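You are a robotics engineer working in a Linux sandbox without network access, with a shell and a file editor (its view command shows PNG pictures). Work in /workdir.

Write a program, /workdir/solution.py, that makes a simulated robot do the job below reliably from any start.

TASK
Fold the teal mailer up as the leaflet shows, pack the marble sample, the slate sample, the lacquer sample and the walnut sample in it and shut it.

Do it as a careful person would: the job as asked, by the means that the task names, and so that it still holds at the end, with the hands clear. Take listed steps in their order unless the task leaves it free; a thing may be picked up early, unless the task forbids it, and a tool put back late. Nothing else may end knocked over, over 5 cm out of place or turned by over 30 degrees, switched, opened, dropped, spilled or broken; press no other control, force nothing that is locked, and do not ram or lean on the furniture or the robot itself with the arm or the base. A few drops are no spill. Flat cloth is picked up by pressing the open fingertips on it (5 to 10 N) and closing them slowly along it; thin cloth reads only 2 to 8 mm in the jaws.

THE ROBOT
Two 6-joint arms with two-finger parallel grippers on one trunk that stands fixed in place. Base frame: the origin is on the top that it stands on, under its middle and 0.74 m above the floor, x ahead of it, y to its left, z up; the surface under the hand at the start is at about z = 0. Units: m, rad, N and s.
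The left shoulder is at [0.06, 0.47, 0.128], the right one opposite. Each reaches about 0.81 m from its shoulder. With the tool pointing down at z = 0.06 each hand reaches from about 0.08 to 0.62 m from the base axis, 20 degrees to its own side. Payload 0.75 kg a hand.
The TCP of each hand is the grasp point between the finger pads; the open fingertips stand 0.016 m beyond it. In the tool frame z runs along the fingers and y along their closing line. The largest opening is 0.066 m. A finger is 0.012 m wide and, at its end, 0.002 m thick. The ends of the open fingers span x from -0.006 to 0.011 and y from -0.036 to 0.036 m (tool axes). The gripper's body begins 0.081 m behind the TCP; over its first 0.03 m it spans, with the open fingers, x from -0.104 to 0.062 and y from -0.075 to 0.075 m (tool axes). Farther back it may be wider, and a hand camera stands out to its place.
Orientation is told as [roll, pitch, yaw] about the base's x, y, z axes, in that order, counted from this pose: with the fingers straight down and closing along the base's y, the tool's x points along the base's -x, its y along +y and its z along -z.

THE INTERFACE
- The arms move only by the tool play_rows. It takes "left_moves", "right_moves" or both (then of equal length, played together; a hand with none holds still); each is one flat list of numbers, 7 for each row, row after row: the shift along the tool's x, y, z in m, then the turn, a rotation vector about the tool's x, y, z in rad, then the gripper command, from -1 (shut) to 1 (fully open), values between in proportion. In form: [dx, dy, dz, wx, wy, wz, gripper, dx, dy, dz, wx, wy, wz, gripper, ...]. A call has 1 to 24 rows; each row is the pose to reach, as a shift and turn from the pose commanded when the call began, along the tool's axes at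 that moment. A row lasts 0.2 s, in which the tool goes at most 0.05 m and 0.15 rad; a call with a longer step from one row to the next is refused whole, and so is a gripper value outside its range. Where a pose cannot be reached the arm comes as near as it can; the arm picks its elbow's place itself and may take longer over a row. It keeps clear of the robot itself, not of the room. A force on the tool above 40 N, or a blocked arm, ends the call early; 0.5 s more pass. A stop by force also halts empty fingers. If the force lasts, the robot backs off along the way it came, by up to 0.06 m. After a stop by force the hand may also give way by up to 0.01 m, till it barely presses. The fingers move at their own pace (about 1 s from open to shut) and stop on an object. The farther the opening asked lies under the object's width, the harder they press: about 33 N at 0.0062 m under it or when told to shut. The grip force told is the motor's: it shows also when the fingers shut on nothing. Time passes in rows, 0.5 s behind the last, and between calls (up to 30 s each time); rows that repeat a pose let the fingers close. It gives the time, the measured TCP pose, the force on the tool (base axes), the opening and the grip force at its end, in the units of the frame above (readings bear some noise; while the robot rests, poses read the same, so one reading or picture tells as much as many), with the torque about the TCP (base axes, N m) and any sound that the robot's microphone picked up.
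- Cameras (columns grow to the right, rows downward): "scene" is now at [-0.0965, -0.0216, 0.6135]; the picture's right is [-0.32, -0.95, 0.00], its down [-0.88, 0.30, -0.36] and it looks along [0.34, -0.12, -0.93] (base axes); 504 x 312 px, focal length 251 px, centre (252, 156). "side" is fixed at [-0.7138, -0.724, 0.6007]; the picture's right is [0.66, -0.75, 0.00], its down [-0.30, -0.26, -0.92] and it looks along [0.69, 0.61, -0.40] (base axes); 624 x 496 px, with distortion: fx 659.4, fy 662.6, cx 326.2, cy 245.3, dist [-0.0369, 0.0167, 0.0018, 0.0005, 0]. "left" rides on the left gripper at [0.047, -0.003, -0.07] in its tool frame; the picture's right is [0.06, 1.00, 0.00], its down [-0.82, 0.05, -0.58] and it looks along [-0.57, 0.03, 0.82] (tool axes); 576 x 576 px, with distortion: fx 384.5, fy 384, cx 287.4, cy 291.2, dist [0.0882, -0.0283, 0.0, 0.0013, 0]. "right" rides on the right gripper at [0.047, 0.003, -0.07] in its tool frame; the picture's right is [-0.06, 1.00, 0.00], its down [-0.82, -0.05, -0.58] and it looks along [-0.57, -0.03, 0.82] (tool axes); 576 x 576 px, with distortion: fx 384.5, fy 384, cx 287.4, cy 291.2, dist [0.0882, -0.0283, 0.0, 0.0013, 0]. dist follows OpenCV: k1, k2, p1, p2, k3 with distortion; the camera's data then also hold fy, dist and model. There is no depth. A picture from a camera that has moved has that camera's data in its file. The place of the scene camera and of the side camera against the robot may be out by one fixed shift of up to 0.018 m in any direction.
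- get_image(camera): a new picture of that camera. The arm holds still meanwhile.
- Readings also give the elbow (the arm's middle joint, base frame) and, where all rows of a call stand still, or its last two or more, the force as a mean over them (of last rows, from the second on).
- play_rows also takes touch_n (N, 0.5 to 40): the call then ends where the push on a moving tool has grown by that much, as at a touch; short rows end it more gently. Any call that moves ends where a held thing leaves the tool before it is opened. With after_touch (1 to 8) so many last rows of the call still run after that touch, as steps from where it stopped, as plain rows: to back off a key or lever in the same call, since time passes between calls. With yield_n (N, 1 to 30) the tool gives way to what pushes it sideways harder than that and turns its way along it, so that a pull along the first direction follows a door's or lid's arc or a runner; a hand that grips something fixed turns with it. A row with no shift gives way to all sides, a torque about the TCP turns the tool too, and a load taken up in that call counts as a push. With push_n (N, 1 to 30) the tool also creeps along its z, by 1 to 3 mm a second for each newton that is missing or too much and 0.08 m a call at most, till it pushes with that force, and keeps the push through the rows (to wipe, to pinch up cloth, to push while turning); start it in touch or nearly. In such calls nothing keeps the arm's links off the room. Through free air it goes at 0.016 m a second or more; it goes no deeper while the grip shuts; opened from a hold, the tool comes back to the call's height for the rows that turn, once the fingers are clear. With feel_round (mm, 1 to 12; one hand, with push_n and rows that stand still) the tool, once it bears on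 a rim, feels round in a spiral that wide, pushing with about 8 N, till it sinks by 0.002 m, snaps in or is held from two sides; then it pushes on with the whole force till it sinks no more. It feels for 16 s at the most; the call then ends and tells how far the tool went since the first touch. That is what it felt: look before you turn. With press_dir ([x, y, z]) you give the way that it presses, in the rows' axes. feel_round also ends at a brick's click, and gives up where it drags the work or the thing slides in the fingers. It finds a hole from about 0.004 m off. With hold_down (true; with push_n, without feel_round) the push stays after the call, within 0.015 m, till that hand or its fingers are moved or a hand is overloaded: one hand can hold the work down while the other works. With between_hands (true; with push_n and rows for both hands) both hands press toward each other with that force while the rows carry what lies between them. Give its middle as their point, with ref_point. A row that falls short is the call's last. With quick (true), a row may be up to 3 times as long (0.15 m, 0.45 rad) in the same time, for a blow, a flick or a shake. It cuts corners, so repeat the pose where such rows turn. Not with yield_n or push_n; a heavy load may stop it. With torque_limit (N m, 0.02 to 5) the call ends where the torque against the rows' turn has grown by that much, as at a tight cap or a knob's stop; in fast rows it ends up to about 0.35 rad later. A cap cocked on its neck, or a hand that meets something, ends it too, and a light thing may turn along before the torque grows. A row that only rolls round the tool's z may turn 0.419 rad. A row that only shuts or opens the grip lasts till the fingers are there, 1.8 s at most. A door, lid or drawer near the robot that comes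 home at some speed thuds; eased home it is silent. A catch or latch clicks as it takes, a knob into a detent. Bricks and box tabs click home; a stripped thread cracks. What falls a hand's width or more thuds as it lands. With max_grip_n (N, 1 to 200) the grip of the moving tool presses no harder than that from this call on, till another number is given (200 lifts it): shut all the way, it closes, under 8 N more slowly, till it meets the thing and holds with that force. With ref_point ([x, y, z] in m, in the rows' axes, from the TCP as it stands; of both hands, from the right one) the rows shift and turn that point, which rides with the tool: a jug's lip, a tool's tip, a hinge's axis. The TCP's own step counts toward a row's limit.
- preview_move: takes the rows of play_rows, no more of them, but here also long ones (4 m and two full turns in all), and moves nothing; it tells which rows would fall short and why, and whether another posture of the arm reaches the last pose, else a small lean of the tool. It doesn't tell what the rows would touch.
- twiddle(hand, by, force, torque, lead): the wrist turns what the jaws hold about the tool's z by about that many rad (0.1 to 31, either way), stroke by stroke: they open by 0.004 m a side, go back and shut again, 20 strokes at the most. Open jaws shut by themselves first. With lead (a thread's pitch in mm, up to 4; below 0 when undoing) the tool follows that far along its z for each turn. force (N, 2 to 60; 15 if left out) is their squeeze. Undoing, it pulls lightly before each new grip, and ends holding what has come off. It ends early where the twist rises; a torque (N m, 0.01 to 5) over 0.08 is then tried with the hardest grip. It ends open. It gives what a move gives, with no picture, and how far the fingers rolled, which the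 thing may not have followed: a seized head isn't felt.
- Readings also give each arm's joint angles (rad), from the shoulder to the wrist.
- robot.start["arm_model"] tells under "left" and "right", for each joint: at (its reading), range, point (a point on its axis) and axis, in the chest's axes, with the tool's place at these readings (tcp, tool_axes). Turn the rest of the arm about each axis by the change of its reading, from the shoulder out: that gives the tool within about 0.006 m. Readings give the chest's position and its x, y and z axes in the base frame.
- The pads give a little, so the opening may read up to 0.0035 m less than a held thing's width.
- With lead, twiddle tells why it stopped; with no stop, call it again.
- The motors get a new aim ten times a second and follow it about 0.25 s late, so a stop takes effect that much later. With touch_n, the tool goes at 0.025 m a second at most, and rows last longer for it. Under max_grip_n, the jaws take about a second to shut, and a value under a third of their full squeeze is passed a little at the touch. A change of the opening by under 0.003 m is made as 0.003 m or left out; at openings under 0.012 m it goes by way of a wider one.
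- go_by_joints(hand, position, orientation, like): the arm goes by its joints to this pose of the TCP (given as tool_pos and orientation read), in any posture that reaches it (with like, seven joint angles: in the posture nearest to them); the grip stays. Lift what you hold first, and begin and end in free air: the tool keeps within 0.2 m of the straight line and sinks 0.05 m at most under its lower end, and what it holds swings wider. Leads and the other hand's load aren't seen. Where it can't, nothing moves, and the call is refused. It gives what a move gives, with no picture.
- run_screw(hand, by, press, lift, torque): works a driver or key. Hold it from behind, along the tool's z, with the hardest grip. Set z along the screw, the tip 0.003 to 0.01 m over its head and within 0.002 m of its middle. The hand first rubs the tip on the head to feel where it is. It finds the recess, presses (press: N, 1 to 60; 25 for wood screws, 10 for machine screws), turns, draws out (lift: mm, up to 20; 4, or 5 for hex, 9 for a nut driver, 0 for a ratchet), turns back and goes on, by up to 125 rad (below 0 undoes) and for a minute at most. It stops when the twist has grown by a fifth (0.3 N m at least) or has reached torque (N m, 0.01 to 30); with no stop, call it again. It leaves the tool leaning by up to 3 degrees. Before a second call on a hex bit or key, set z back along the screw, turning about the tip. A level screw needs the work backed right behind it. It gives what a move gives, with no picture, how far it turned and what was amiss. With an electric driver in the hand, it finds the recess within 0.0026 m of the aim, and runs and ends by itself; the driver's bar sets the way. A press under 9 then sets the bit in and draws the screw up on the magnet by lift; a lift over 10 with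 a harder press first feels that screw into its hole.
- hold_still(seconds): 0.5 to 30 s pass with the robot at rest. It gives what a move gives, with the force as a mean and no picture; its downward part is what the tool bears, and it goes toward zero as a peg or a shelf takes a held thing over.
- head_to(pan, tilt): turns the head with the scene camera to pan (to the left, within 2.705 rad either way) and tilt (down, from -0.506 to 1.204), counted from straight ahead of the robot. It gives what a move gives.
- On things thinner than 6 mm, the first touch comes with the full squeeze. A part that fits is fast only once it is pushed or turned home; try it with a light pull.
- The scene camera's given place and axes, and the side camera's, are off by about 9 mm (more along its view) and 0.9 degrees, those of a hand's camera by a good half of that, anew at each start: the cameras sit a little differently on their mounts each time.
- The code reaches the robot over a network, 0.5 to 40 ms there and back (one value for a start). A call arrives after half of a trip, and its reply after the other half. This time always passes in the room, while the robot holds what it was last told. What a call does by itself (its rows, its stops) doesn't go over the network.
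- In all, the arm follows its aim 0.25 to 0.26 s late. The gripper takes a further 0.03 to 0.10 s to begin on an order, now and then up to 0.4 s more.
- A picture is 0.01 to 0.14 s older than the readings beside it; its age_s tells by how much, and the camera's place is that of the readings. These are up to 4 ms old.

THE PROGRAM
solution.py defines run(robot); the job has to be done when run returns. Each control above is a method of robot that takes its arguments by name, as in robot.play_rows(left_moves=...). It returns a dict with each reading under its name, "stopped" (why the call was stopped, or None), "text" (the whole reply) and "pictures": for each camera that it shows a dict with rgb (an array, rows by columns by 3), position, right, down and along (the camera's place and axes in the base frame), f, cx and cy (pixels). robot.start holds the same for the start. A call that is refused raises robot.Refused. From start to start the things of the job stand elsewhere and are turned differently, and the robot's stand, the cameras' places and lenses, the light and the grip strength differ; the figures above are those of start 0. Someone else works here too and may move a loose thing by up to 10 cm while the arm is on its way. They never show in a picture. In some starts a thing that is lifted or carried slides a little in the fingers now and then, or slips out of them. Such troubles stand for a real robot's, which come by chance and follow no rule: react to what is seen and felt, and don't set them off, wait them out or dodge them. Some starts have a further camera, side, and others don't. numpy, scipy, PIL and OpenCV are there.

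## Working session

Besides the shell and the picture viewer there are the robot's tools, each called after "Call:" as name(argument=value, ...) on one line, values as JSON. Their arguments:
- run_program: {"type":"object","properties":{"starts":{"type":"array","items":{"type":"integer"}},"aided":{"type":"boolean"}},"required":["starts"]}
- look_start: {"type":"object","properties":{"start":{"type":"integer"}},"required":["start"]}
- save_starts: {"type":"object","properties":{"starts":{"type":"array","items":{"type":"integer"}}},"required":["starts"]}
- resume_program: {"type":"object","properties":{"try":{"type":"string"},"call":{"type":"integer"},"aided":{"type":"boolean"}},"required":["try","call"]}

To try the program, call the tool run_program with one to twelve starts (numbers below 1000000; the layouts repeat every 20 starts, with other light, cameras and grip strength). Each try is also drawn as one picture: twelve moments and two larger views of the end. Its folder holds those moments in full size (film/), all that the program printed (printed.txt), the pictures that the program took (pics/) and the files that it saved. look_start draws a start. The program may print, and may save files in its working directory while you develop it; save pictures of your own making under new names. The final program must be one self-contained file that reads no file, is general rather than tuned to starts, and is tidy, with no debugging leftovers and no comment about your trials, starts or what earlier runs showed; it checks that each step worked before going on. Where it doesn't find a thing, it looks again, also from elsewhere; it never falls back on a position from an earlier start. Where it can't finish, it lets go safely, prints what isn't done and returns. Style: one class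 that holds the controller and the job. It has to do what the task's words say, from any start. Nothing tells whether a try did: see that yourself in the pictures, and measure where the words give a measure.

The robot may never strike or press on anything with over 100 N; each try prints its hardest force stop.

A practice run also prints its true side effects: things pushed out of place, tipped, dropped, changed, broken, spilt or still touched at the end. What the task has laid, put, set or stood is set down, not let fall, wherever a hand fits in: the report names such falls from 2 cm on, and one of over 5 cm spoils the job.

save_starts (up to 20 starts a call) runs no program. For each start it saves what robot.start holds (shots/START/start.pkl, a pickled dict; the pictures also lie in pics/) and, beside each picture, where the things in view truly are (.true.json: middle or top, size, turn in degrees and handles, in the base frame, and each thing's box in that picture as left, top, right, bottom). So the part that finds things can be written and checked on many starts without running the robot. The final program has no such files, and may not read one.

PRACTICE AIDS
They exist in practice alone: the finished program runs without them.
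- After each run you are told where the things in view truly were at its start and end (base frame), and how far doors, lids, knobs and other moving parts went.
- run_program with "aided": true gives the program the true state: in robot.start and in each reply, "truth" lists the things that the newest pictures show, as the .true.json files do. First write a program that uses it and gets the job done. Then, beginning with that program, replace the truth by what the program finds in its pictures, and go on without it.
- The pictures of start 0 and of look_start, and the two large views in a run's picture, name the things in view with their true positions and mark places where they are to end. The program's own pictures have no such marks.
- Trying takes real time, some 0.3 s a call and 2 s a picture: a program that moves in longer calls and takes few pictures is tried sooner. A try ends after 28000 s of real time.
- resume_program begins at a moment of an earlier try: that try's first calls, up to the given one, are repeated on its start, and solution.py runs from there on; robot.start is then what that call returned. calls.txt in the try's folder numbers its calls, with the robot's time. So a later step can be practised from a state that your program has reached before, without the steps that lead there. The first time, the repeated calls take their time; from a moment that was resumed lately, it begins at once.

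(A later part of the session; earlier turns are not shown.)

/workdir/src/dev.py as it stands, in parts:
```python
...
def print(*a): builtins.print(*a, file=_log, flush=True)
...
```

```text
truly, at the end (base frame, m): teal mailer middle [0.238, 0.072, 0.002], turned -88.0 degrees; marble sample middle [0.273, 0.113, 0.011], turned -179.0 degrees; teal mailer inside top [0.242, 0.073, 0.003], turned -88.0 degrees; slate sample middle [0.278, 0.038, 0.011], turned -178.0 degrees; lacquer sample middle [0.217, 0.109, 0.011], turned 1.0 degrees; walnut sample middle [0.221, 0.037, 0.011], turned -178.0 degrees; blue pyjama top middle [0.324, -0.4, 0.029], its own corners (two of the hem, then the upper outer ends) [[0.372, -0.42, 0.002], [0.306, -0.414, 0.001], [0.238, -0.42, 0.001], [0.389, -0.362, 0.001]], the middle of its top edge [0.269, -0.385, 0.022], 20% lying open; teal mailer left wall top middle [0.235, 0.168, 0.065], turned to 81.4 degrees (shut 90.0, open 0.0); teal mailer left back ear middle [0.269, 0.168, 0.031], turned to 89.6 degrees (shut 90.0, open 0.0); fingertip towel middle [0.28, 0.71, 0.023], its own corners [[0.336, 0.695, 0.003], [0.292, 0.608, 0.003], [0.227, 0.621, 0.003], [0.358, 0.745, 0.003]], 27% lying open; teal mailer left outer wall middle [0.235, 0.171, 0.033], turned to 89.6 degrees (shut 90.0, open 0.0); teal mailer left inner wall middle [0.235, 0.164, 0.035], turned to 97.9 degrees (shut 90.0, open 0.0); teal mailer left lid wing middle [0.236, 0.16, 0.039], turned to 89.1 degrees (shut 90.0, open 0.0); fingertip towel middle [0.454, 0.679, 0.019], its own corners [[0.475, 0.755, 0.003], [0.546, 0.674, 0.003], [0.334, 0.617, 0.003], [0.465, 0.736, 0.029]], 33% lying open; teal mailer left front ear middle [0.201, 0.167, 0.032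], turned to 89.5 degrees (shut 90.0, open 0.0); sample board middle [0.098, -0.232, 0.005], turned 142.0 degrees
truly, parts that move: teal mailer right inner wall turns from 90 (shut) to 0 (open) degrees: 0 at the start, 0 to 122.6 on the way, 96.7 at the end; teal mailer right wall top turns from 90 (shut) to 0 (open) degrees: 0 at the start, -1.1 to 98.4 on the way, 82.6 at the end; teal mailer right outer wall turns from 90 (shut) to 0 (open) degrees: 0 at the start, -0.1 to 90.5 on the way, 89.6 at the end; teal mailer right back ear turns from 90 (shut) to 0 (open) degrees: 0 at the start, -35.8 to 152.4 on the way, 89.6 at the end; teal mailer right front ear turns from 90 (shut) to 0 (open) degrees: -0 at the start, -30.5 to 172 on the way, 89.5 at the end; teal mailer right lid wing turns from 90 (shut) to 0 (open) degrees: 0 at the start, -0.1 to 157.5 on the way, 89.1 at the end; teal mailer back wall turns from 90 (shut) to 0 (open) degrees: -0 at the start, -0 to 149.7 on the way, 91.2 at the end; teal mailer front wall turns from 90 (shut) to 0 (open) degrees: 0 at the start, 0 to 149 on the way, 89.2 at the end
The mailer is packed and shut.
```

```bash
cd /workdir && ls runs/098_start1013/film | tail -20 && python3 - <<'E'
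from PIL import Image, ImageDraw
import glob
ds=sorted(glob.glob('runs/097_start*'))+sorted(glob.glob('runs/098_start*'))
W,H=300,220
m=Image.new('RGB',(W*5,H*4))
for i,d in enumerate(ds):
    fs=sorted(glob.glob(d+'/film/*'))
    fs=[f for f in fs if f.endswith(('.png','.jpg'))]
    im=Image.open(d+'/film.png').convert('RGB')
    t=im.crop((960,400,1280,600))
    try:
        c=[f for f in fs if 'scene' in f] or fs
        big=Image.open(c[-1]).convert('RGB')
        w,h=big.size
        t=big.crop((int(w*.30),int(h*.18),int(w*.72),int(h*.66)))
    except Exception as e: print(e)
    t=t.resize((W,H),Image.LANCZOS)
    ImageDraw.Draw(t).text((4,4),d[-4:],fill=(255,255,0))
    m.paste(t,((i%5)*W,(i//5)*H))
m.save('/tmp/ends.png')
E
for d in runs/097_start* runs/098_start*; do echo "== $d: $(cmp -s $d/solution.py solution.py && echo same-file) | $(tr '\n' '|' < $d/printed.txt)"; done
```

```text
00_0s.png
01_162s.png
02_460s.png
03_615s.png
04_783s.png
05_884s.png
06_953s.png
07_1006s.png
08_1056s.png
09_1115s.png
10_1197s.png
11_1246s.png
== runs/097_start1000: same-file | The mailer is packed and shut.|
== runs/097_start1001: same-file | The mailer is packed and shut.|
== runs/097_start1002: same-file | Trying to pack the lacquer sample: the sample is not where it was seen.|The mailer is packed and shut.|
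== runs/097_start1003: same-file | The mailer is packed and shut.|
== runs/097_start1004: same-file | The mailer is packed and shut.|
== runs/097_start1005: same-file | Trying to pack the marble sample: the sample has slipped out of the fingers.|The mailer is packed and shut.|
== runs/097_start1006: same-file | The mailer is packed and shut.|
== runs/097_start1007: same-file | The mailer is packed and shut.|
== runs/097_start1008: same-file | The mailer is packed and shut.|
== runs/097_start1009: same-file | The mailer is packed and shut.|
== runs/098_start1010: same-file | The mailer is packed and shut.|
== runs/098_start1011: same-file | The mailer is packed and shut.|
== runs/098_start1012: same-file | The mailer is packed and shut.|
== runs/098_start1013: same-file | Trying to fold the right wall: the right wall springs open again.|The mailer is packed and shut.|
== runs/098_start1014: same-file | The mailer is packed and shut.|
== runs/098_start1015: same-file | The mailer is packed and shut.|
== runs/098_start1016: same-file | Trying to fold the left wall: stopped in row 14 (left hand): the arm was blocked (arm near the robot's body); the commanded pose is now the measured one.|The mailer is packed and shut.|
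== runs/098_start1017: same-file | The mailer is packed and shut.|
== runs/098_start1018: same-file | The mailer is packed and shut.|
== runs/098_start1019: same-file | The mailer is packed and shut.|
```

View /tmp/ends.png

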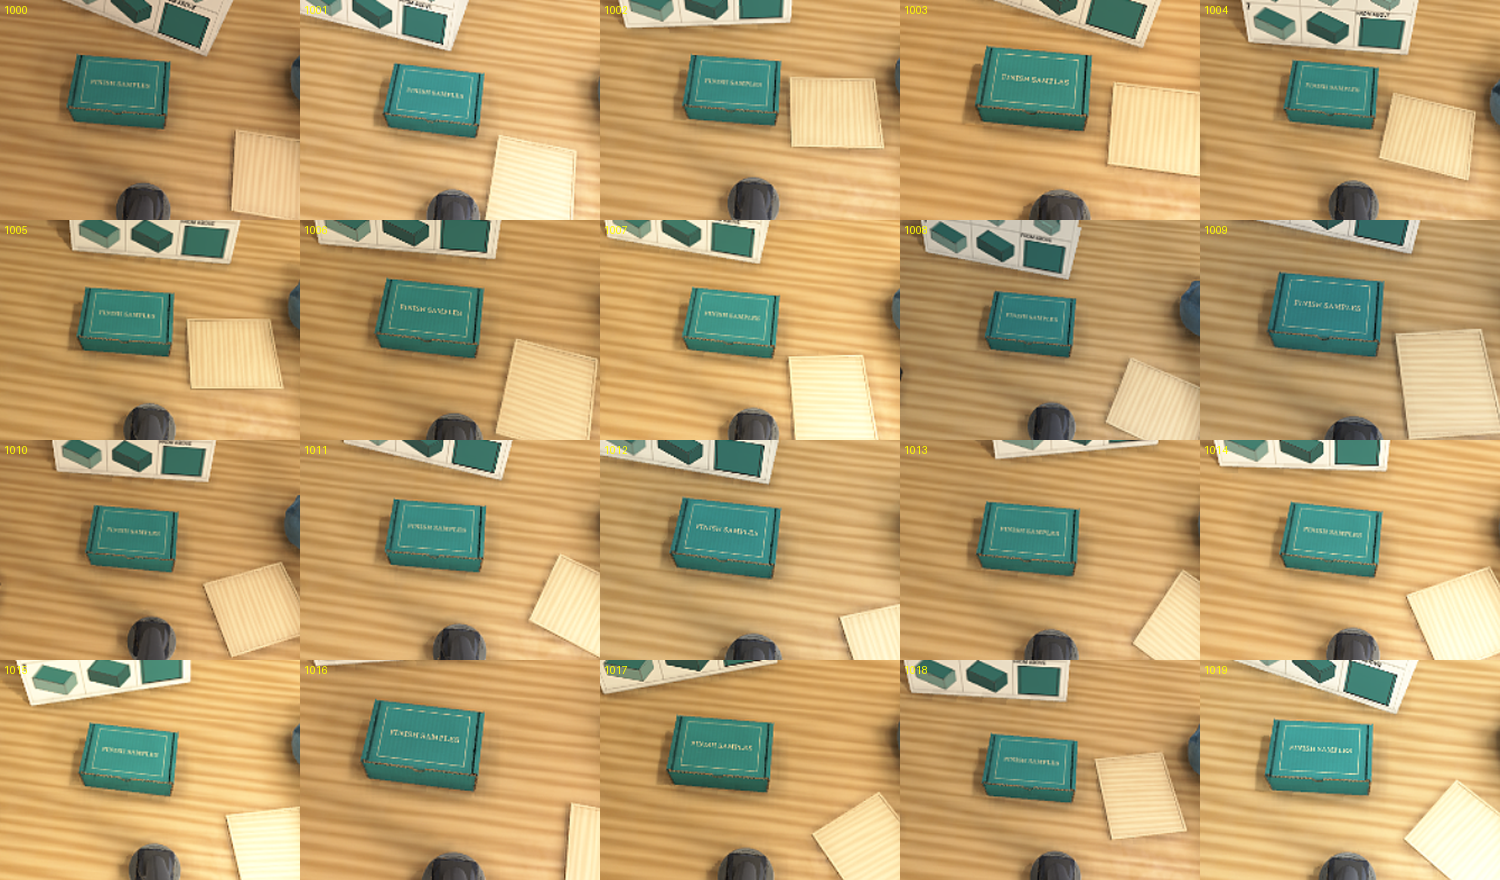

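```bash
cd /workdir && head -5 runs/098_start1016/calls.txt | cut -c1-300; grep -n -i -E "block|stop|force" runs/098_start1016/calls.txt | cut -c1-300 | head -20; echo; grep -n -i -E "block|stop|force" runs/098_start1013/calls.txt | cut -c1-300 | head -20; ls runs/098_start1016/pics | wc -l; grep -n "def " solution.py | sed -n 1,200p
```

```text
1 1.2 s head_to
2 1.2 s get_image
3 6.2 s play_rows
4 6.9 s play_rows
5 6.9 s get_image

336
40:def mm(*values):
44:def unit(vector):
48:def dot(a, b):
52:def pose(rotation=np.eye(3), position=(0, 0, 0)):
58:def shift(vector):
62:def spin(vector):
66:def turn(axis, angle, point):
71:def place(x, y, yaw):
75:def inverse(frame):
79:def at(frame, points):
83:def gap(a, b):
88:def blend(a, b, share):
93:def ramp(value, knots):
99:def to_segment(points, a, b):
104:def tool(point, along, closing, spot=TIP):
112:def slant(tilt, heading):
117:def attitude(point, tilt, heading, roll, finger=0.):
123:def touching(point, normal, tilt, heading, roll, opening=0.):
130:def hand_balls(opening):
139:def die_cut():
141:    def mirrored(half):
171:def unfold(box, angles):
180:def hangs_on(name, hinge):
184:def borders(outline):
191:def rim():
212:def beside_panels(local):
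217:def in_panel_frames(frames, points):
221:def first_hit(frames, eye, points, own):
230:def project(view, camera, points):
237:def sample(image, pixels):
245:def tealness(rgb):
250:def teal_edges(rgb):
268:def twists(points, axes):
322:    def __init__(self, robot):
345:    def chain(self, h, q):
353:    def forward(self, h, q):
356:    def jacobian(self, h, q):
360:    def solve(self, h, goal, q):
372:    def posture(self, h, goal):
379:    def reading(self, h):
383:    def motors(self, h):
386:    def offset(self, h):
389:    def where(self, h):
393:    def width(self, h):
396:    def felt(self, h):
401:    def resync(self, h):
406:    def command(self, h, goal, opening, load):
426:    def play(self, **paths):
449:    def send(self, rows):
468:    def by_joints(self, h, q):
478:    def anchor(self, h):
483:    def after_stop(self):
496:    def note(self, reply, aims=None):
506:    def wait(self, seconds):
509:    def go(self, h, goal, opening=None, load=None, step=.035, repeat=0, learn=True):
522:    def arrived(self, h):
525:    def reach(self, h, goal, **how):
539:    def insist(self, h):
548:    def move_by(self, h, vector, **how):
552:    def draw_back(self, h, distance, **how):
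555:    def jaws(self, h, opening):
558:    def let_go(self, h, opening=.04, back=.06):
563:    def lean_on(self, h, force):
574:    def bear(self, h, goal, force):
584:    def body(self, h, q, opening):
590:    def clearance(self, h, table=0.):
599:        def room(q, opening):
616:    def may_reach(self, h, goal):
627:    def travel(self, h, goal, opening=0.):
636:        def route(vias):
641:        def crowding(vias):
671:    def picture(self, camera):
674:    def snap(self, camera):
693:    def camera_pose(self, view, state):
698:    def clear_of_robot(self, view):
717:    def shape(state):
723:    def rim_in(view, camera, frames, chosen):
735:    def visible(self, view, camera, frames):
744:    def compare(self, view, state, frames, chosen):
769:    def fit(self, views, state, reach):
794:    def search(self, view, spread):
803:        def cover(poses, points):
813:    def suppose(self, index, value, spread):
818:    def expect(self, name, angle, spread):
823:    def lock(self, name, angle):
828:    def expect_box(self, box, spread):
833:    def look(self, *hands, drift=.003):
837:    def absorb(self, views, drift):
870:    def require(condition, trouble):
874:    def panel(self, name, angle=None):
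878:    def approach(self, h, target, opening, above=FREE, behind=0.):
880:        def standoff():
891:    def park(self, h):
895:    def press_on(self, h, spot, way, force, opening=0., above=.04 * Z):
901:    def lift_off(self, h):
905:    def slide(self, target, forces, rounds=4):
929:    def grip_front_wall(self, h):
941:    def carry(self, h, target, force):
950:    def pry(self, h, name, edge, way, push, top, deepest):
956:        def finger_at(point):
979:    def pushing(self, name, angle, rest, behind=0.):
989:    def overbend(self, h, name, start, top, back):
1000:    def sweep(self, h, name, top):
1002:        def behind_flap():
1017:    def find_mailer(self):
1029:    def viewpoint(self, target, distance, way):
1033:    def calibrate(self, h, count=7):
1058:    def press_floor(self):
1061:    def lay_straight(self):
1076:    def ear_grip(wall, ear, slant_, finger=0.):
1082:    def take_back_ear(self):
1094:    def swing_back_wall(self, first, last, rest, way, end=None):
1110:    def raise_back_wall(self):
1118:            def ear():
1150:    def raise_front_wall(self):
1179:    def hold_for(self, h, target):
1193:    def fold_ears(self, h):
1201:    def straighten_back_wall(self, h):
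1205:        def behind(wall):
1216:    def rolling(self, h, outer, top, inner, reach, tilt, forward, opening, inward, down):
1220:        def way(angle):
1233:    def roll(self, h, table, height=0., heed=0.):
1242:    def expect_side(self, h, angles, spread):
1246:    def start_side(self, h):
1250:        def flat():
1274:    def roll_side(self, h):
1279:        def shoving(angle):
1306:    def pinch_side(self, h):
1310:        def rocked(angle, rise):
1331:    def fold_side(self, h):
1359:    def stands_out(self, view, poses, margin):
1364:        def tones(spots, height):
1376:        def unlike(points):
1386:    def blocks(self, camera, middle, reach, least=.65):
1405:    def find_samples(self):
1420:    def choose_grasp(self, block, others):
1424:        def holding(quarter, tilt):
1427:        def merit(grasp):
1438:    def pick(self, block, others):
1445:        def grasp():
1467:    def put(self, tilt, back, left):
1480:    def contents(self):
1488:    def make_room(self):
1496:    def pack(self, name):
1497:        def arrived():
1511:        def taken(corner):
1520:    def grip_lid(self, h):
1522:        def top():
1532:    def fold_wing(self, h):
1545:    def steady(self):
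1550:    def crease_tuck(self):
1552:        def grip(angle):
1556:        def row(angle, rest):
1575:    def astride(point, tilt, finger):
1580:    def forking(self, lid, tuck, tilt, reach, forward, down):
1588:    def shut_lid(self):
1589:        def resting():
1610:    def press_lid(self):
1612:        def lid(angle):
1634:    def withdraw(self):
1647:    def regroup(self, hinges):
1659:    def attempt(self, words, step, arguments=(), hinges=()):
1670:    def finish(self):
1675:    def steps(self):
1693:    def do_job(self):
1702:def run(robot):
```

View /workdir/runs/098_start1016/film.png

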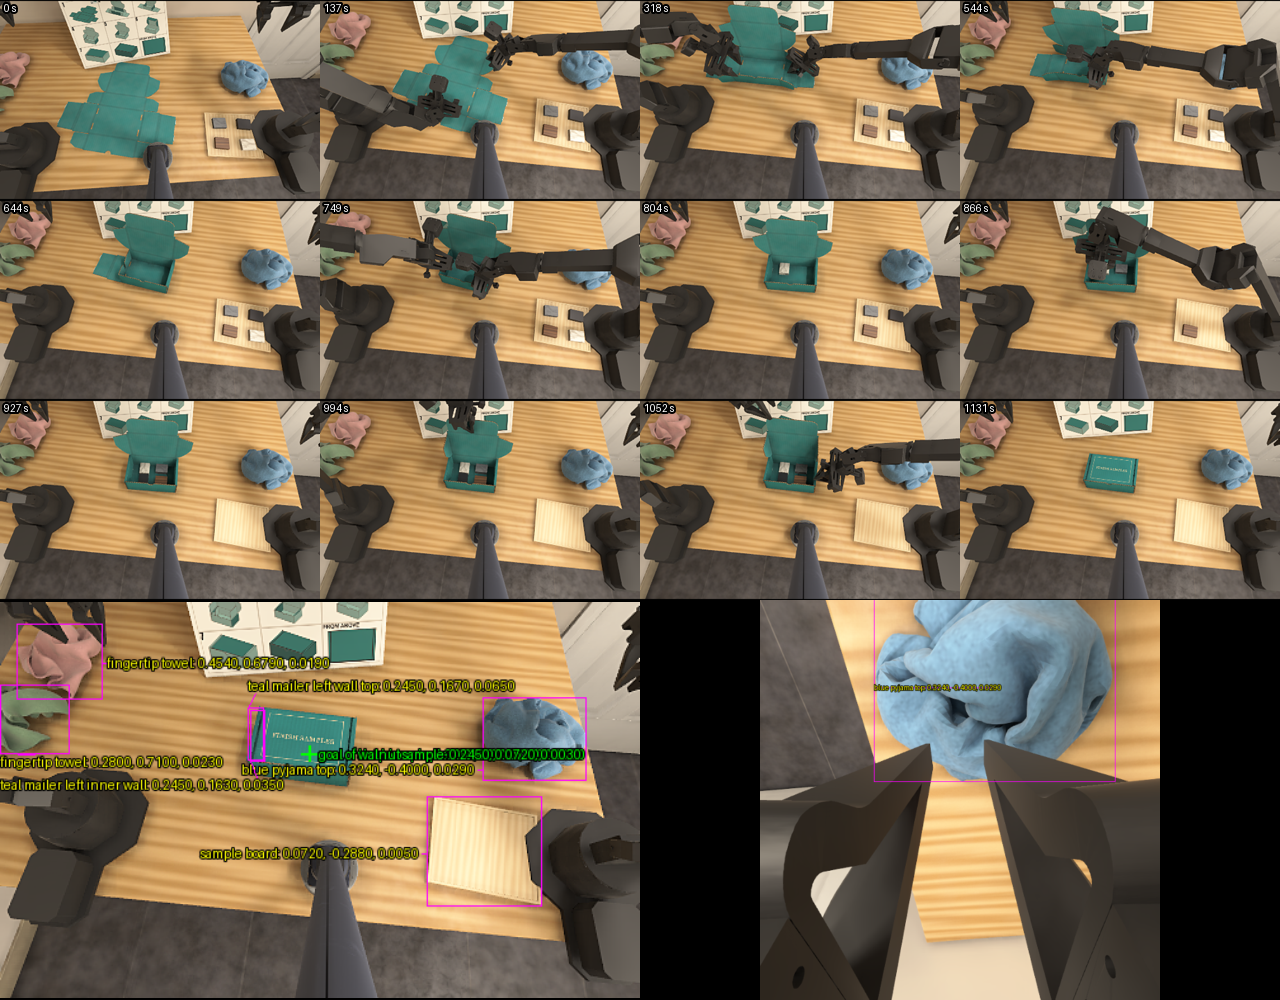

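```bash
cd /workdir && sed -n 1175,1358p solution.py; sed -n 1630,1703p solution.py; awk '$2>560 && $2<660' runs/098_start1016/calls.txt | tr '\n' ';' | cut -c1-3500; ls runs/098_start1016/pics | grep png | tr '\n' ' ' | cut -c1-4000
```

```text
        self.require(self.angle['front wall'] > 72, 'the front wall does not stay up')

    # ------------------------------------------------------------------ ears and side walls

    def hold_for(self, h, target):
        """Let the other hand hold the mailer, at a place where this hand can work on its own side."""
        other = OTHER[h]
        if self.holds[other] == 'pressing':
            self.lift_off(other)
        if self.holds[h] == 'front wall':
            self.let_go(h, .04, .07)
            self.park(h)
        self.grip_front_wall(other)
        if self.holds[h] == 'pressing':
            self.move_by(h, mm(0, 30 * SIDE[h], 40))
            self.holds[h] = None
        self.carry(other, target, 15 if other == 'left' else 18)

    def fold_ears(self, h):
        self.hold_for(h, place(.255, .208, 0) if h == 'right' else place(.25, .085, -1))
        for name, top in ((f'{h} back ear', 150), (f'{h} front ear', 143)):
            for attempt in range(2):
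                if self.angle[name] < 80:
                    self.sweep(h, name, top + 6 * attempt)
            self.require(self.angle[name] > 70, f'the {name} does not stay in')

    def straighten_back_wall(self, h):
        """Push the back wall upright by a lid wing, so that its ear lies flat under the side wall."""
        name, sign = f'{h} lid wing', SIDE[h]

        def behind(wall):
            frame = unfold(np.eye(4), {**self.angle, 'back wall': wall})[name]
            return touching(at(frame, mm(185, sign * 120, -3)), -frame[:3, 2], 62, -sign * 78, 180)

        self.go(h, self.approach(h, lambda: behind(self.angle['back wall'] - 7), 0, mm(0, sign * 55, 0)), learn=False)
        self.go(h, self.box @ behind(94), step=.015, repeat=3)
        self.go(h, self.box @ behind(78), step=.008)
        self.move_by(h, mm(0, sign * 40, 0))
        self.expect('back wall', 86, 4)
        self.look(h)

    def rolling(self, h, outer, top, inner, reach, tilt, forward, opening, inward, down):
        """Row for a finger that pushes on a side wall, given the angles of its three folds."""
        sign, total = SIDE[h], outer + top + inner

        def way(angle):
            return array([0, sign * np.cos(rad(angle)), np.sin(rad(angle))])

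        hinge, normal = mm(-10 - (tilt - 2) / 5.3, sign * 98.3, 1.5), way(total + 90)
        point = hinge + (63 * way(outer) + 6.8 * way(outer + top) + reach * way(total) - 1.5 * normal) / 1000
        point -= normal * (58 - reach) / 1000 * np.tan(rad(max(0, 110 - tilt - total)))
        along = slant(tilt, -90 * sign) * np.cos(rad(forward)) + X * np.sin(rad(forward))
        closing, opening = slant(tilt + 90, -90 * sign), opening / 1000
        if outer == 90 and tilt < 54:
            opening = min(opening, ((hinge - point)[1] * sign + .002) / abs(closing[1]))
        goal = self.box @ tool(point, along, -sign * closing, TIP - sign * Y * opening / 2)
        return goal, opening, self.box[:3, :3] @ (0, -sign * inward, -down)

    def roll(self, h, table, height=0., heed=0.):
        """Lead the finger this high over a table's path; till the wall is upright, make good a share of its error."""
        lift = height
        for a, b in zip(table, table[1:]):
            rows = [self.rolling(h, *knot) for knot in np.linspace(a, b, 7)[1:]]
            self.play(**{h: [(shift(lift * Z) @ goal, opening, load) for goal, opening, load in rows]})
            if b[0] < 90:
                lift += heed * (rows[-1][0][2, 3] + height - self.where(h)[2, 3])

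    def expect_side(self, h, angles, spread):
        for name, angle in zip(('outer wall', 'wall top', 'inner wall'), angles):
            self.expect(f'{h} {name}', angle, spread)

    def start_side(self, h):
        """Get under the flat side wall and crease it upward, so that it stays half raised."""
        sign, inner = SIDE[h], f'{h} inner wall'

        def flat():
            return at(self.panel(inner), mm(0, sign * 228, 0))[2] < .011

        if flat():
            self.hold_for(h, place(.255, .212, 0) if h == 'right' else place(.25, .09, -10))
            for tilt, depth in ((49, -1), (32, 1), (32, 5)):
                if flat():
                    self.pry(h, inner, (-22, sign * 228), (tilt, -90 * sign, 90 + 90 * sign), 5, 64, depth)
            self.require(not flat(), f'the {inner} does not lift')
            self.move_by(h, mm(-20, sign * 10, 0))
        self.hold_for(h, ROLLING_PLACE[h])
        if self.angle['back wall'] < 81:
            self.straighten_back_wall(h)
        under = self.approach(h, lambda: attitude(mm(-20, sign * 212, 8), 40, -90 * sign, 90 + 90 * sign), 0,
                              mm(0, sign * 25, 35))
        self.reach(h, shift(self.box[:3, :3] @ mm(0, sign * 25, 0)) @ under)
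        self.go(h, under, step=.008, learn=False)
        self.roll(h, SIDE_RISING)
        self.wait(3)
        self.go(h, self.rolling(h, 15, 0, 26, 42, 45, 0, 0, 0, 0)[0], load=FREE, step=.02)
        self.expect_side(h, (36, 0, 26), 8)
        self.look(h)
        self.require(self.angle[f'{h} outer wall'] > 20, f'the {h} wall does not come up')

    def roll_side(self, h):
        """Push the side wall upright and its top over the ears."""
        sign, outer, before = SIDE[h], f'{h} outer wall', self.box
        curl = self.angle[f'{h} wall top'] + self.angle[f'{h} inner wall']

        def shoving(angle):
            point = at(self.panel(outer, angle), mm(-20, sign * 147, -2))
            return attitude(point, 55, -90 * sign, 90 + 90 * sign, sign * .017)

        if curl > 75:
            # The wall has been rolled before and curls away from the upper finger, so the lower one raises it.
            first = self.angle[outer] - 10
            self.reach(h, self.approach(h, lambda: shoving(first), .034, behind=.05))
            self.play(**{h: [(self.box @ shoving(angle), None, FREE) for angle in np.linspace(first, 90, 12)]})
            self.ground -= .0015
            self.roll(h, SIDE_CORNER[5:], self.ground + ROLLING_HEIGHT[h] - .001)
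        else:
            first, opening, _ = self.rolling(h, *SIDE_CORNER[0])
            outside = shift(self.box[:3, :3] @ mm(0, sign * 10, 0)) @ first
            if norm(gap(self.arm[h].goal, outside)[3:]) > .3:
                self.travel(h, outside, opening)
            self.go(h, outside, opening)
            self.reach(h, first)
            self.roll(h, SIDE_CORNER, self.ground + ROLLING_HEIGHT[h] + .002 * (curl < 15), .7)
        if gap(self.arm[h].goal, self.where(h))[2] < -.013:
            self.ground += .0015
            raise RuntimeError(f'the finger has slid off the {h} wall')
        self.wait(8)
        self.expect_side(h, (90, 90, 36), 5)
        self.look()
        self.require(norm(gap(before, self.box)[:2]) < .012, f'the {h} wall shoves the mailer instead of bending')

    def pinch_side(self, h):
        """Pinch the inner wall against the outer one, rocking so that its tabs clear the floor and drop into it."""
        upright = self.rolling(h, *SIDE_UPRIGHT)[0]

        def rocked(angle, rise):
            return shift(Z * rise / 1000) @ turn(self.box[:3, 0], -SIDE[h] * rad(angle), at(upright, TIP)) @ upright

        grip = .0065
        for force in (14, 18, 20, 20, 20):
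            self.reach(h, self.arm[h].goal, learn=False)
            self.play(**{h: [(rocked(angle, angle / 5), 0, Z * angle / 5)
                             for angle in (0, 0, 2, 5, 8, 11, 14, 16, 16)]})
            self.play(**{h: [(rocked(angle, 0), 0, FREE) for angle in (11, 6, 2, 2)]})
            if self.clicks < 2 and self.width(h) < .0094:
                # A grip that just slides drags the inner wall down with it.
                self.play(**{h: [(rocked(0, -down), grip, -Z * force * down / 10)
                                 for down in (0, 0, 2, 4, 6, 8, 10, 10)]})
                grip += -.0015 if self.where(h)[2, 3] < upright[2, 3] - .005 else .0005
            self.go(h, self.where(h), self.width(h) + .006, -Z, repeat=1)
            self.go(h, upright, load=FREE, learn=False)
            if self.clicks >= 2:
                break
        self.jaws(h, .04)
        self.draw_back(h, .06)

    def fold_side(self, h):
        outer = f'{h} outer wall'
        if self.angle[outer] < 20:
            self.start_side(h)
        if self.clicks < 2:
            self.hold_for(h, ROLLING_PLACE[h])
            if self.angle[outer] < 80:
                self.roll_side(h)
                self.roll(h, SIDE_PINCH)
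            else:
                astride = inverse(self.box) @ self.rolling(h, *SIDE_UPRIGHT)[0]
                self.reach(h, self.approach(h, lambda: astride, .04, behind=.06))
            self.pinch_side(h)
        if self.clicks < 2:
            self.expect_side(h, (72, 70, 80), 18)
            self.look(h)
            self.require(self.angle[outer] > 80, f'the {h} wall springs open again')
            self.expect_side(h, (90, 78, 101), 2)
            self.press_on(h, (-20, SIDE[h] * 95, 65), (18, -90 * SIDE[h], 90 * SIDE[h]), 18)
            self.lift_off(h)
        self.require(self.clicks >= 2, f'the tabs of the {h} wall have not clicked')
        for name, angle in SIDE_LATCHED.items():
            self.lock(f'{h} {name}', angle)
        self.look(h)
        self.clicks = 0

    # ------------------------------------------------------------------ samples

        self.require(self.angle['lid'] > 84, 'the lid does not stay shut')

    # ------------------------------------------------------------------ the job

    def withdraw(self):
        """Set down or let go of whatever the hands have, and draw them back from it."""
        for h in HANDS:
            self.resync(h)
        if self.carrying:
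            self.carrying = False
            here = self.where('right')
            self.go('right', shift((.012 - at(here, TIP)[2]) * Z) @ here, step=.01, learn=False)
        for h in sorted(HANDS, key=lambda hand: self.holds[hand] is not None):
            self.holds[h] = None
            if at(self.where(h), TIP)[2] < .19 or norm(gap(self.where(h), self.box)[:2]) < .15:
                self.let_go(h, min(JAW, self.width(h) + .02), .06)

    def regroup(self, hinges):
        """After a mishap, get clear and see afresh how the flaps that were worked on stand."""
        self.withdraw()
        for name in set(hinges) - self.locked:
            self.expect(name, (self.angle[name] + 45) / 2, 30)
        self.look(*HANDS, drift=.008)
        for h in HANDS:
            self.park(h)
            self.anchor(h)
        self.look()
        self.require(self.agreement['scene'] > .4, 'the mailer is not to be seen')

    def attempt(self, words, step, arguments=(), hinges=()):
        for count in range(4):
            try:
                if count:
                    self.regroup(hinges)
                step(*arguments)
                return True
            except Exception as trouble:
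                print(f'Trying to {words}: {trouble}.')
        return False

    def finish(self):
        self.withdraw()
        for h in HANDS:
            self.park(h)

    def steps(self):
        """What is to be done: its words, the method, its arguments, and the hinges that it moves."""
        yield 'find the mailer', self.find_mailer
        for h in HANDS:
            yield f'calibrate the {h} arm', self.calibrate, [h]
        yield 'raise the back wall', self.raise_back_wall, [], ['back wall', 'right back ear']
        yield 'raise the front wall', self.raise_front_wall, [], ['front wall']
        for h in ('right', 'left'):
            yield f'fold in the {h} ears', self.fold_ears, [h], [f'{h} back ear', f'{h} front ear']
            yield f'fold the {h} wall', self.fold_side, [h], [f'{h} outer wall', f'{h} wall top', f'{h} inner wall']
        yield 'bring the mailer to the samples', self.make_room
        for name in SAMPLES:
            yield f'pack the {name} sample', self.pack, [name]
        for h in HANDS:
            yield f'fold in the {h} lid wing', self.fold_wing, [h], [f'{h} lid wing']
        yield 'crease the tuck flap', self.crease_tuck, [], ['tuck flap']
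        yield 'shut the lid', self.shut_lid, [], ['lid', 'tuck flap']

    def do_job(self):
        waiting = list(self.steps())
        while waiting and self.attempt(*waiting[0]):
            waiting.pop(0)
        self.attempt('take the hands away', self.finish)
        undone = '; '.join(step[0] for step in waiting)
        print(f'Not done: {undone}.' if undone else 'The mailer is packed and shut.')


def run(robot):
    MailerPacker(robot).do_job()
402 560.9 s play_rows;403 561.6 s play_rows;404 566.4 s play_rows;405 568.6 s play_rows;406 569.5 s play_rows;407 570.2 s play_rows;408 570.9 s play_rows;409 575.9 s hold_still;410 580.9 s hold_still;411 583.1 s play_rows;412 585.7 s play_rows;413 585.7 s get_image;414 585.8 s get_image;415 591.2 s play_rows;416 592.1 s play_rows;417 592.1 s get_image;418 592.2 s get_image;419 593.0 s play_rows;420 594.2 s play_rows;421 594.9 s play_rows;422 599.6 s play_rows;423 601.4 s play_rows;424 602.1 s play_rows;425 602.8 s play_rows;426 603.5 s play_rows;427 608.5 s hold_still;428 609.4 s play_rows;429 610.1 s play_rows;430 610.8 s play_rows;431 615.8 s hold_still;432 618.0 s play_rows;433 620.5 s play_rows;434 620.5 s get_image;435 620.6 s get_image;436 622.1 s play_rows;437 622.8 s play_rows;438 623.5 s play_rows;439 623.5 s get_image;440 624.3 s play_rows;441 625.1 s play_rows;442 625.8 s play_rows;443 629.1 s play_rows;444 629.8 s play_rows;445 631.1 s play_rows;446 632.1 s play_rows;447 632.8 s play_rows;448 634.5 s play_rows;449 635.5 s play_rows;450 635.5 s get_image;451 635.5 s get_image;452 635.6 s get_image;453 638.0 s play_rows;454 638.7 s go_by_joints;455 642.9 s play_rows;456 643.7 s go_by_joints;457 643.7 s get_image;458 648.6 s play_rows;459 648.6 s get_image;460 648.6 s get_image;461 650.1 s play_rows;462 650.8 s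 play_rows;463 651.5 s play_rows;464 652.4 s play_rows;465 654.4 s play_rows;466 654.4 s get_image;467 655.4 s play_rows;468 656.1 s play_rows;469 656.9 s play_rows;
000_left.png 000_right.png 000_scene.png 000_side.png 002_scene.png 006_scene.png 007_left.png 013_scene.png 014_left.png 021_scene.png 022_left.png 028_scene.png 029_left.png 033_scene.png 034_left.png 039_scene.png 040_left.png 046_scene.png 047_left.png 054_scene.png 055_right.png 061_scene.png 062_right.png 065_scene.png 066_right.png 069_scene.png 070_right.png 073_scene.png 074_right.png 079_scene.png 080_right.png 083_scene.png 084_right.png 088_scene.png 089_left.png 099_scene.png 100_right.png 110_scene.png 117_scene.png 123_scene.png 124_right.png 139_scene.png 140_right.png 149_scene.png 152_scene.png 158_scene.png 159_left.png 173_scene.png 182_scene.png 183_right.png 185_scene.png 192_scene.png 193_right.png 205_scene.png 206_left.png 222_scene.png 223_left.png 240_scene.png 241_left.png 245_scene.png 246_left.png 251_scene.png 258_scene.png 259_right.png 279_scene.png 280_right.png 282_scene.png 283_right.png 303_scene.png 304_right.png 307_scene.png 312_scene.png 313_right.png 327_scene.png 328_right.png 331_scene.png 338_scene.png 339_right.png 344_scene.png 345_right.png 348_scene.png 349_right.png 361_scene.png 362_right.png 381_scene.png 399_scene.png 400_right.png 407_scene.png 408_right.png 414_scene.png 417_scene.png 423_scene.png 424_left.png 440_scene.png 441_left.png 444_scene.png 445_left.png 461_scene.png 462_left.png 466_scene.png 477_scene.png 478_left.png 479_right.png 484_scene.png 486_scene.png 487_right.png 493_scene.png 498_scene.png 499_left.png 511_scene.png 512_left.png 518_scene.png 519_left.png 528_scene.png 529_left.png 547_scene.png 564_scene.png 565_left.png 569_scene.png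 578_scene.png 579_scene.png 584_right.png 588_right.png 598_scene.png 599_right.png 609_scene.png 610_scene.png 615_right.png 619_right.png 630_scene.png 631_right.png 641_scene.png 642_scene.png 647_right.png 650_right.png 657_scene.png 658_right.png 668_scene.png 669_scene.png 675_right.png 680_right.png 691_scene.png 692_right.png 703_scene.png 706_scene.png 707_right.png 715_scene.png 717_scene.png 718_left.png 736_scene.png 737_left.png 743_scene.png 744_left.png 752_scene.png 755_scene.png 756_right.png 775_scene.png 776_right.png 782_scene.png 783_right.png 792_scene.png 793_left.png 805_scene.png 806_left.png 809_scene.png 810_left.png 827_scene.png 828_left.png 
```

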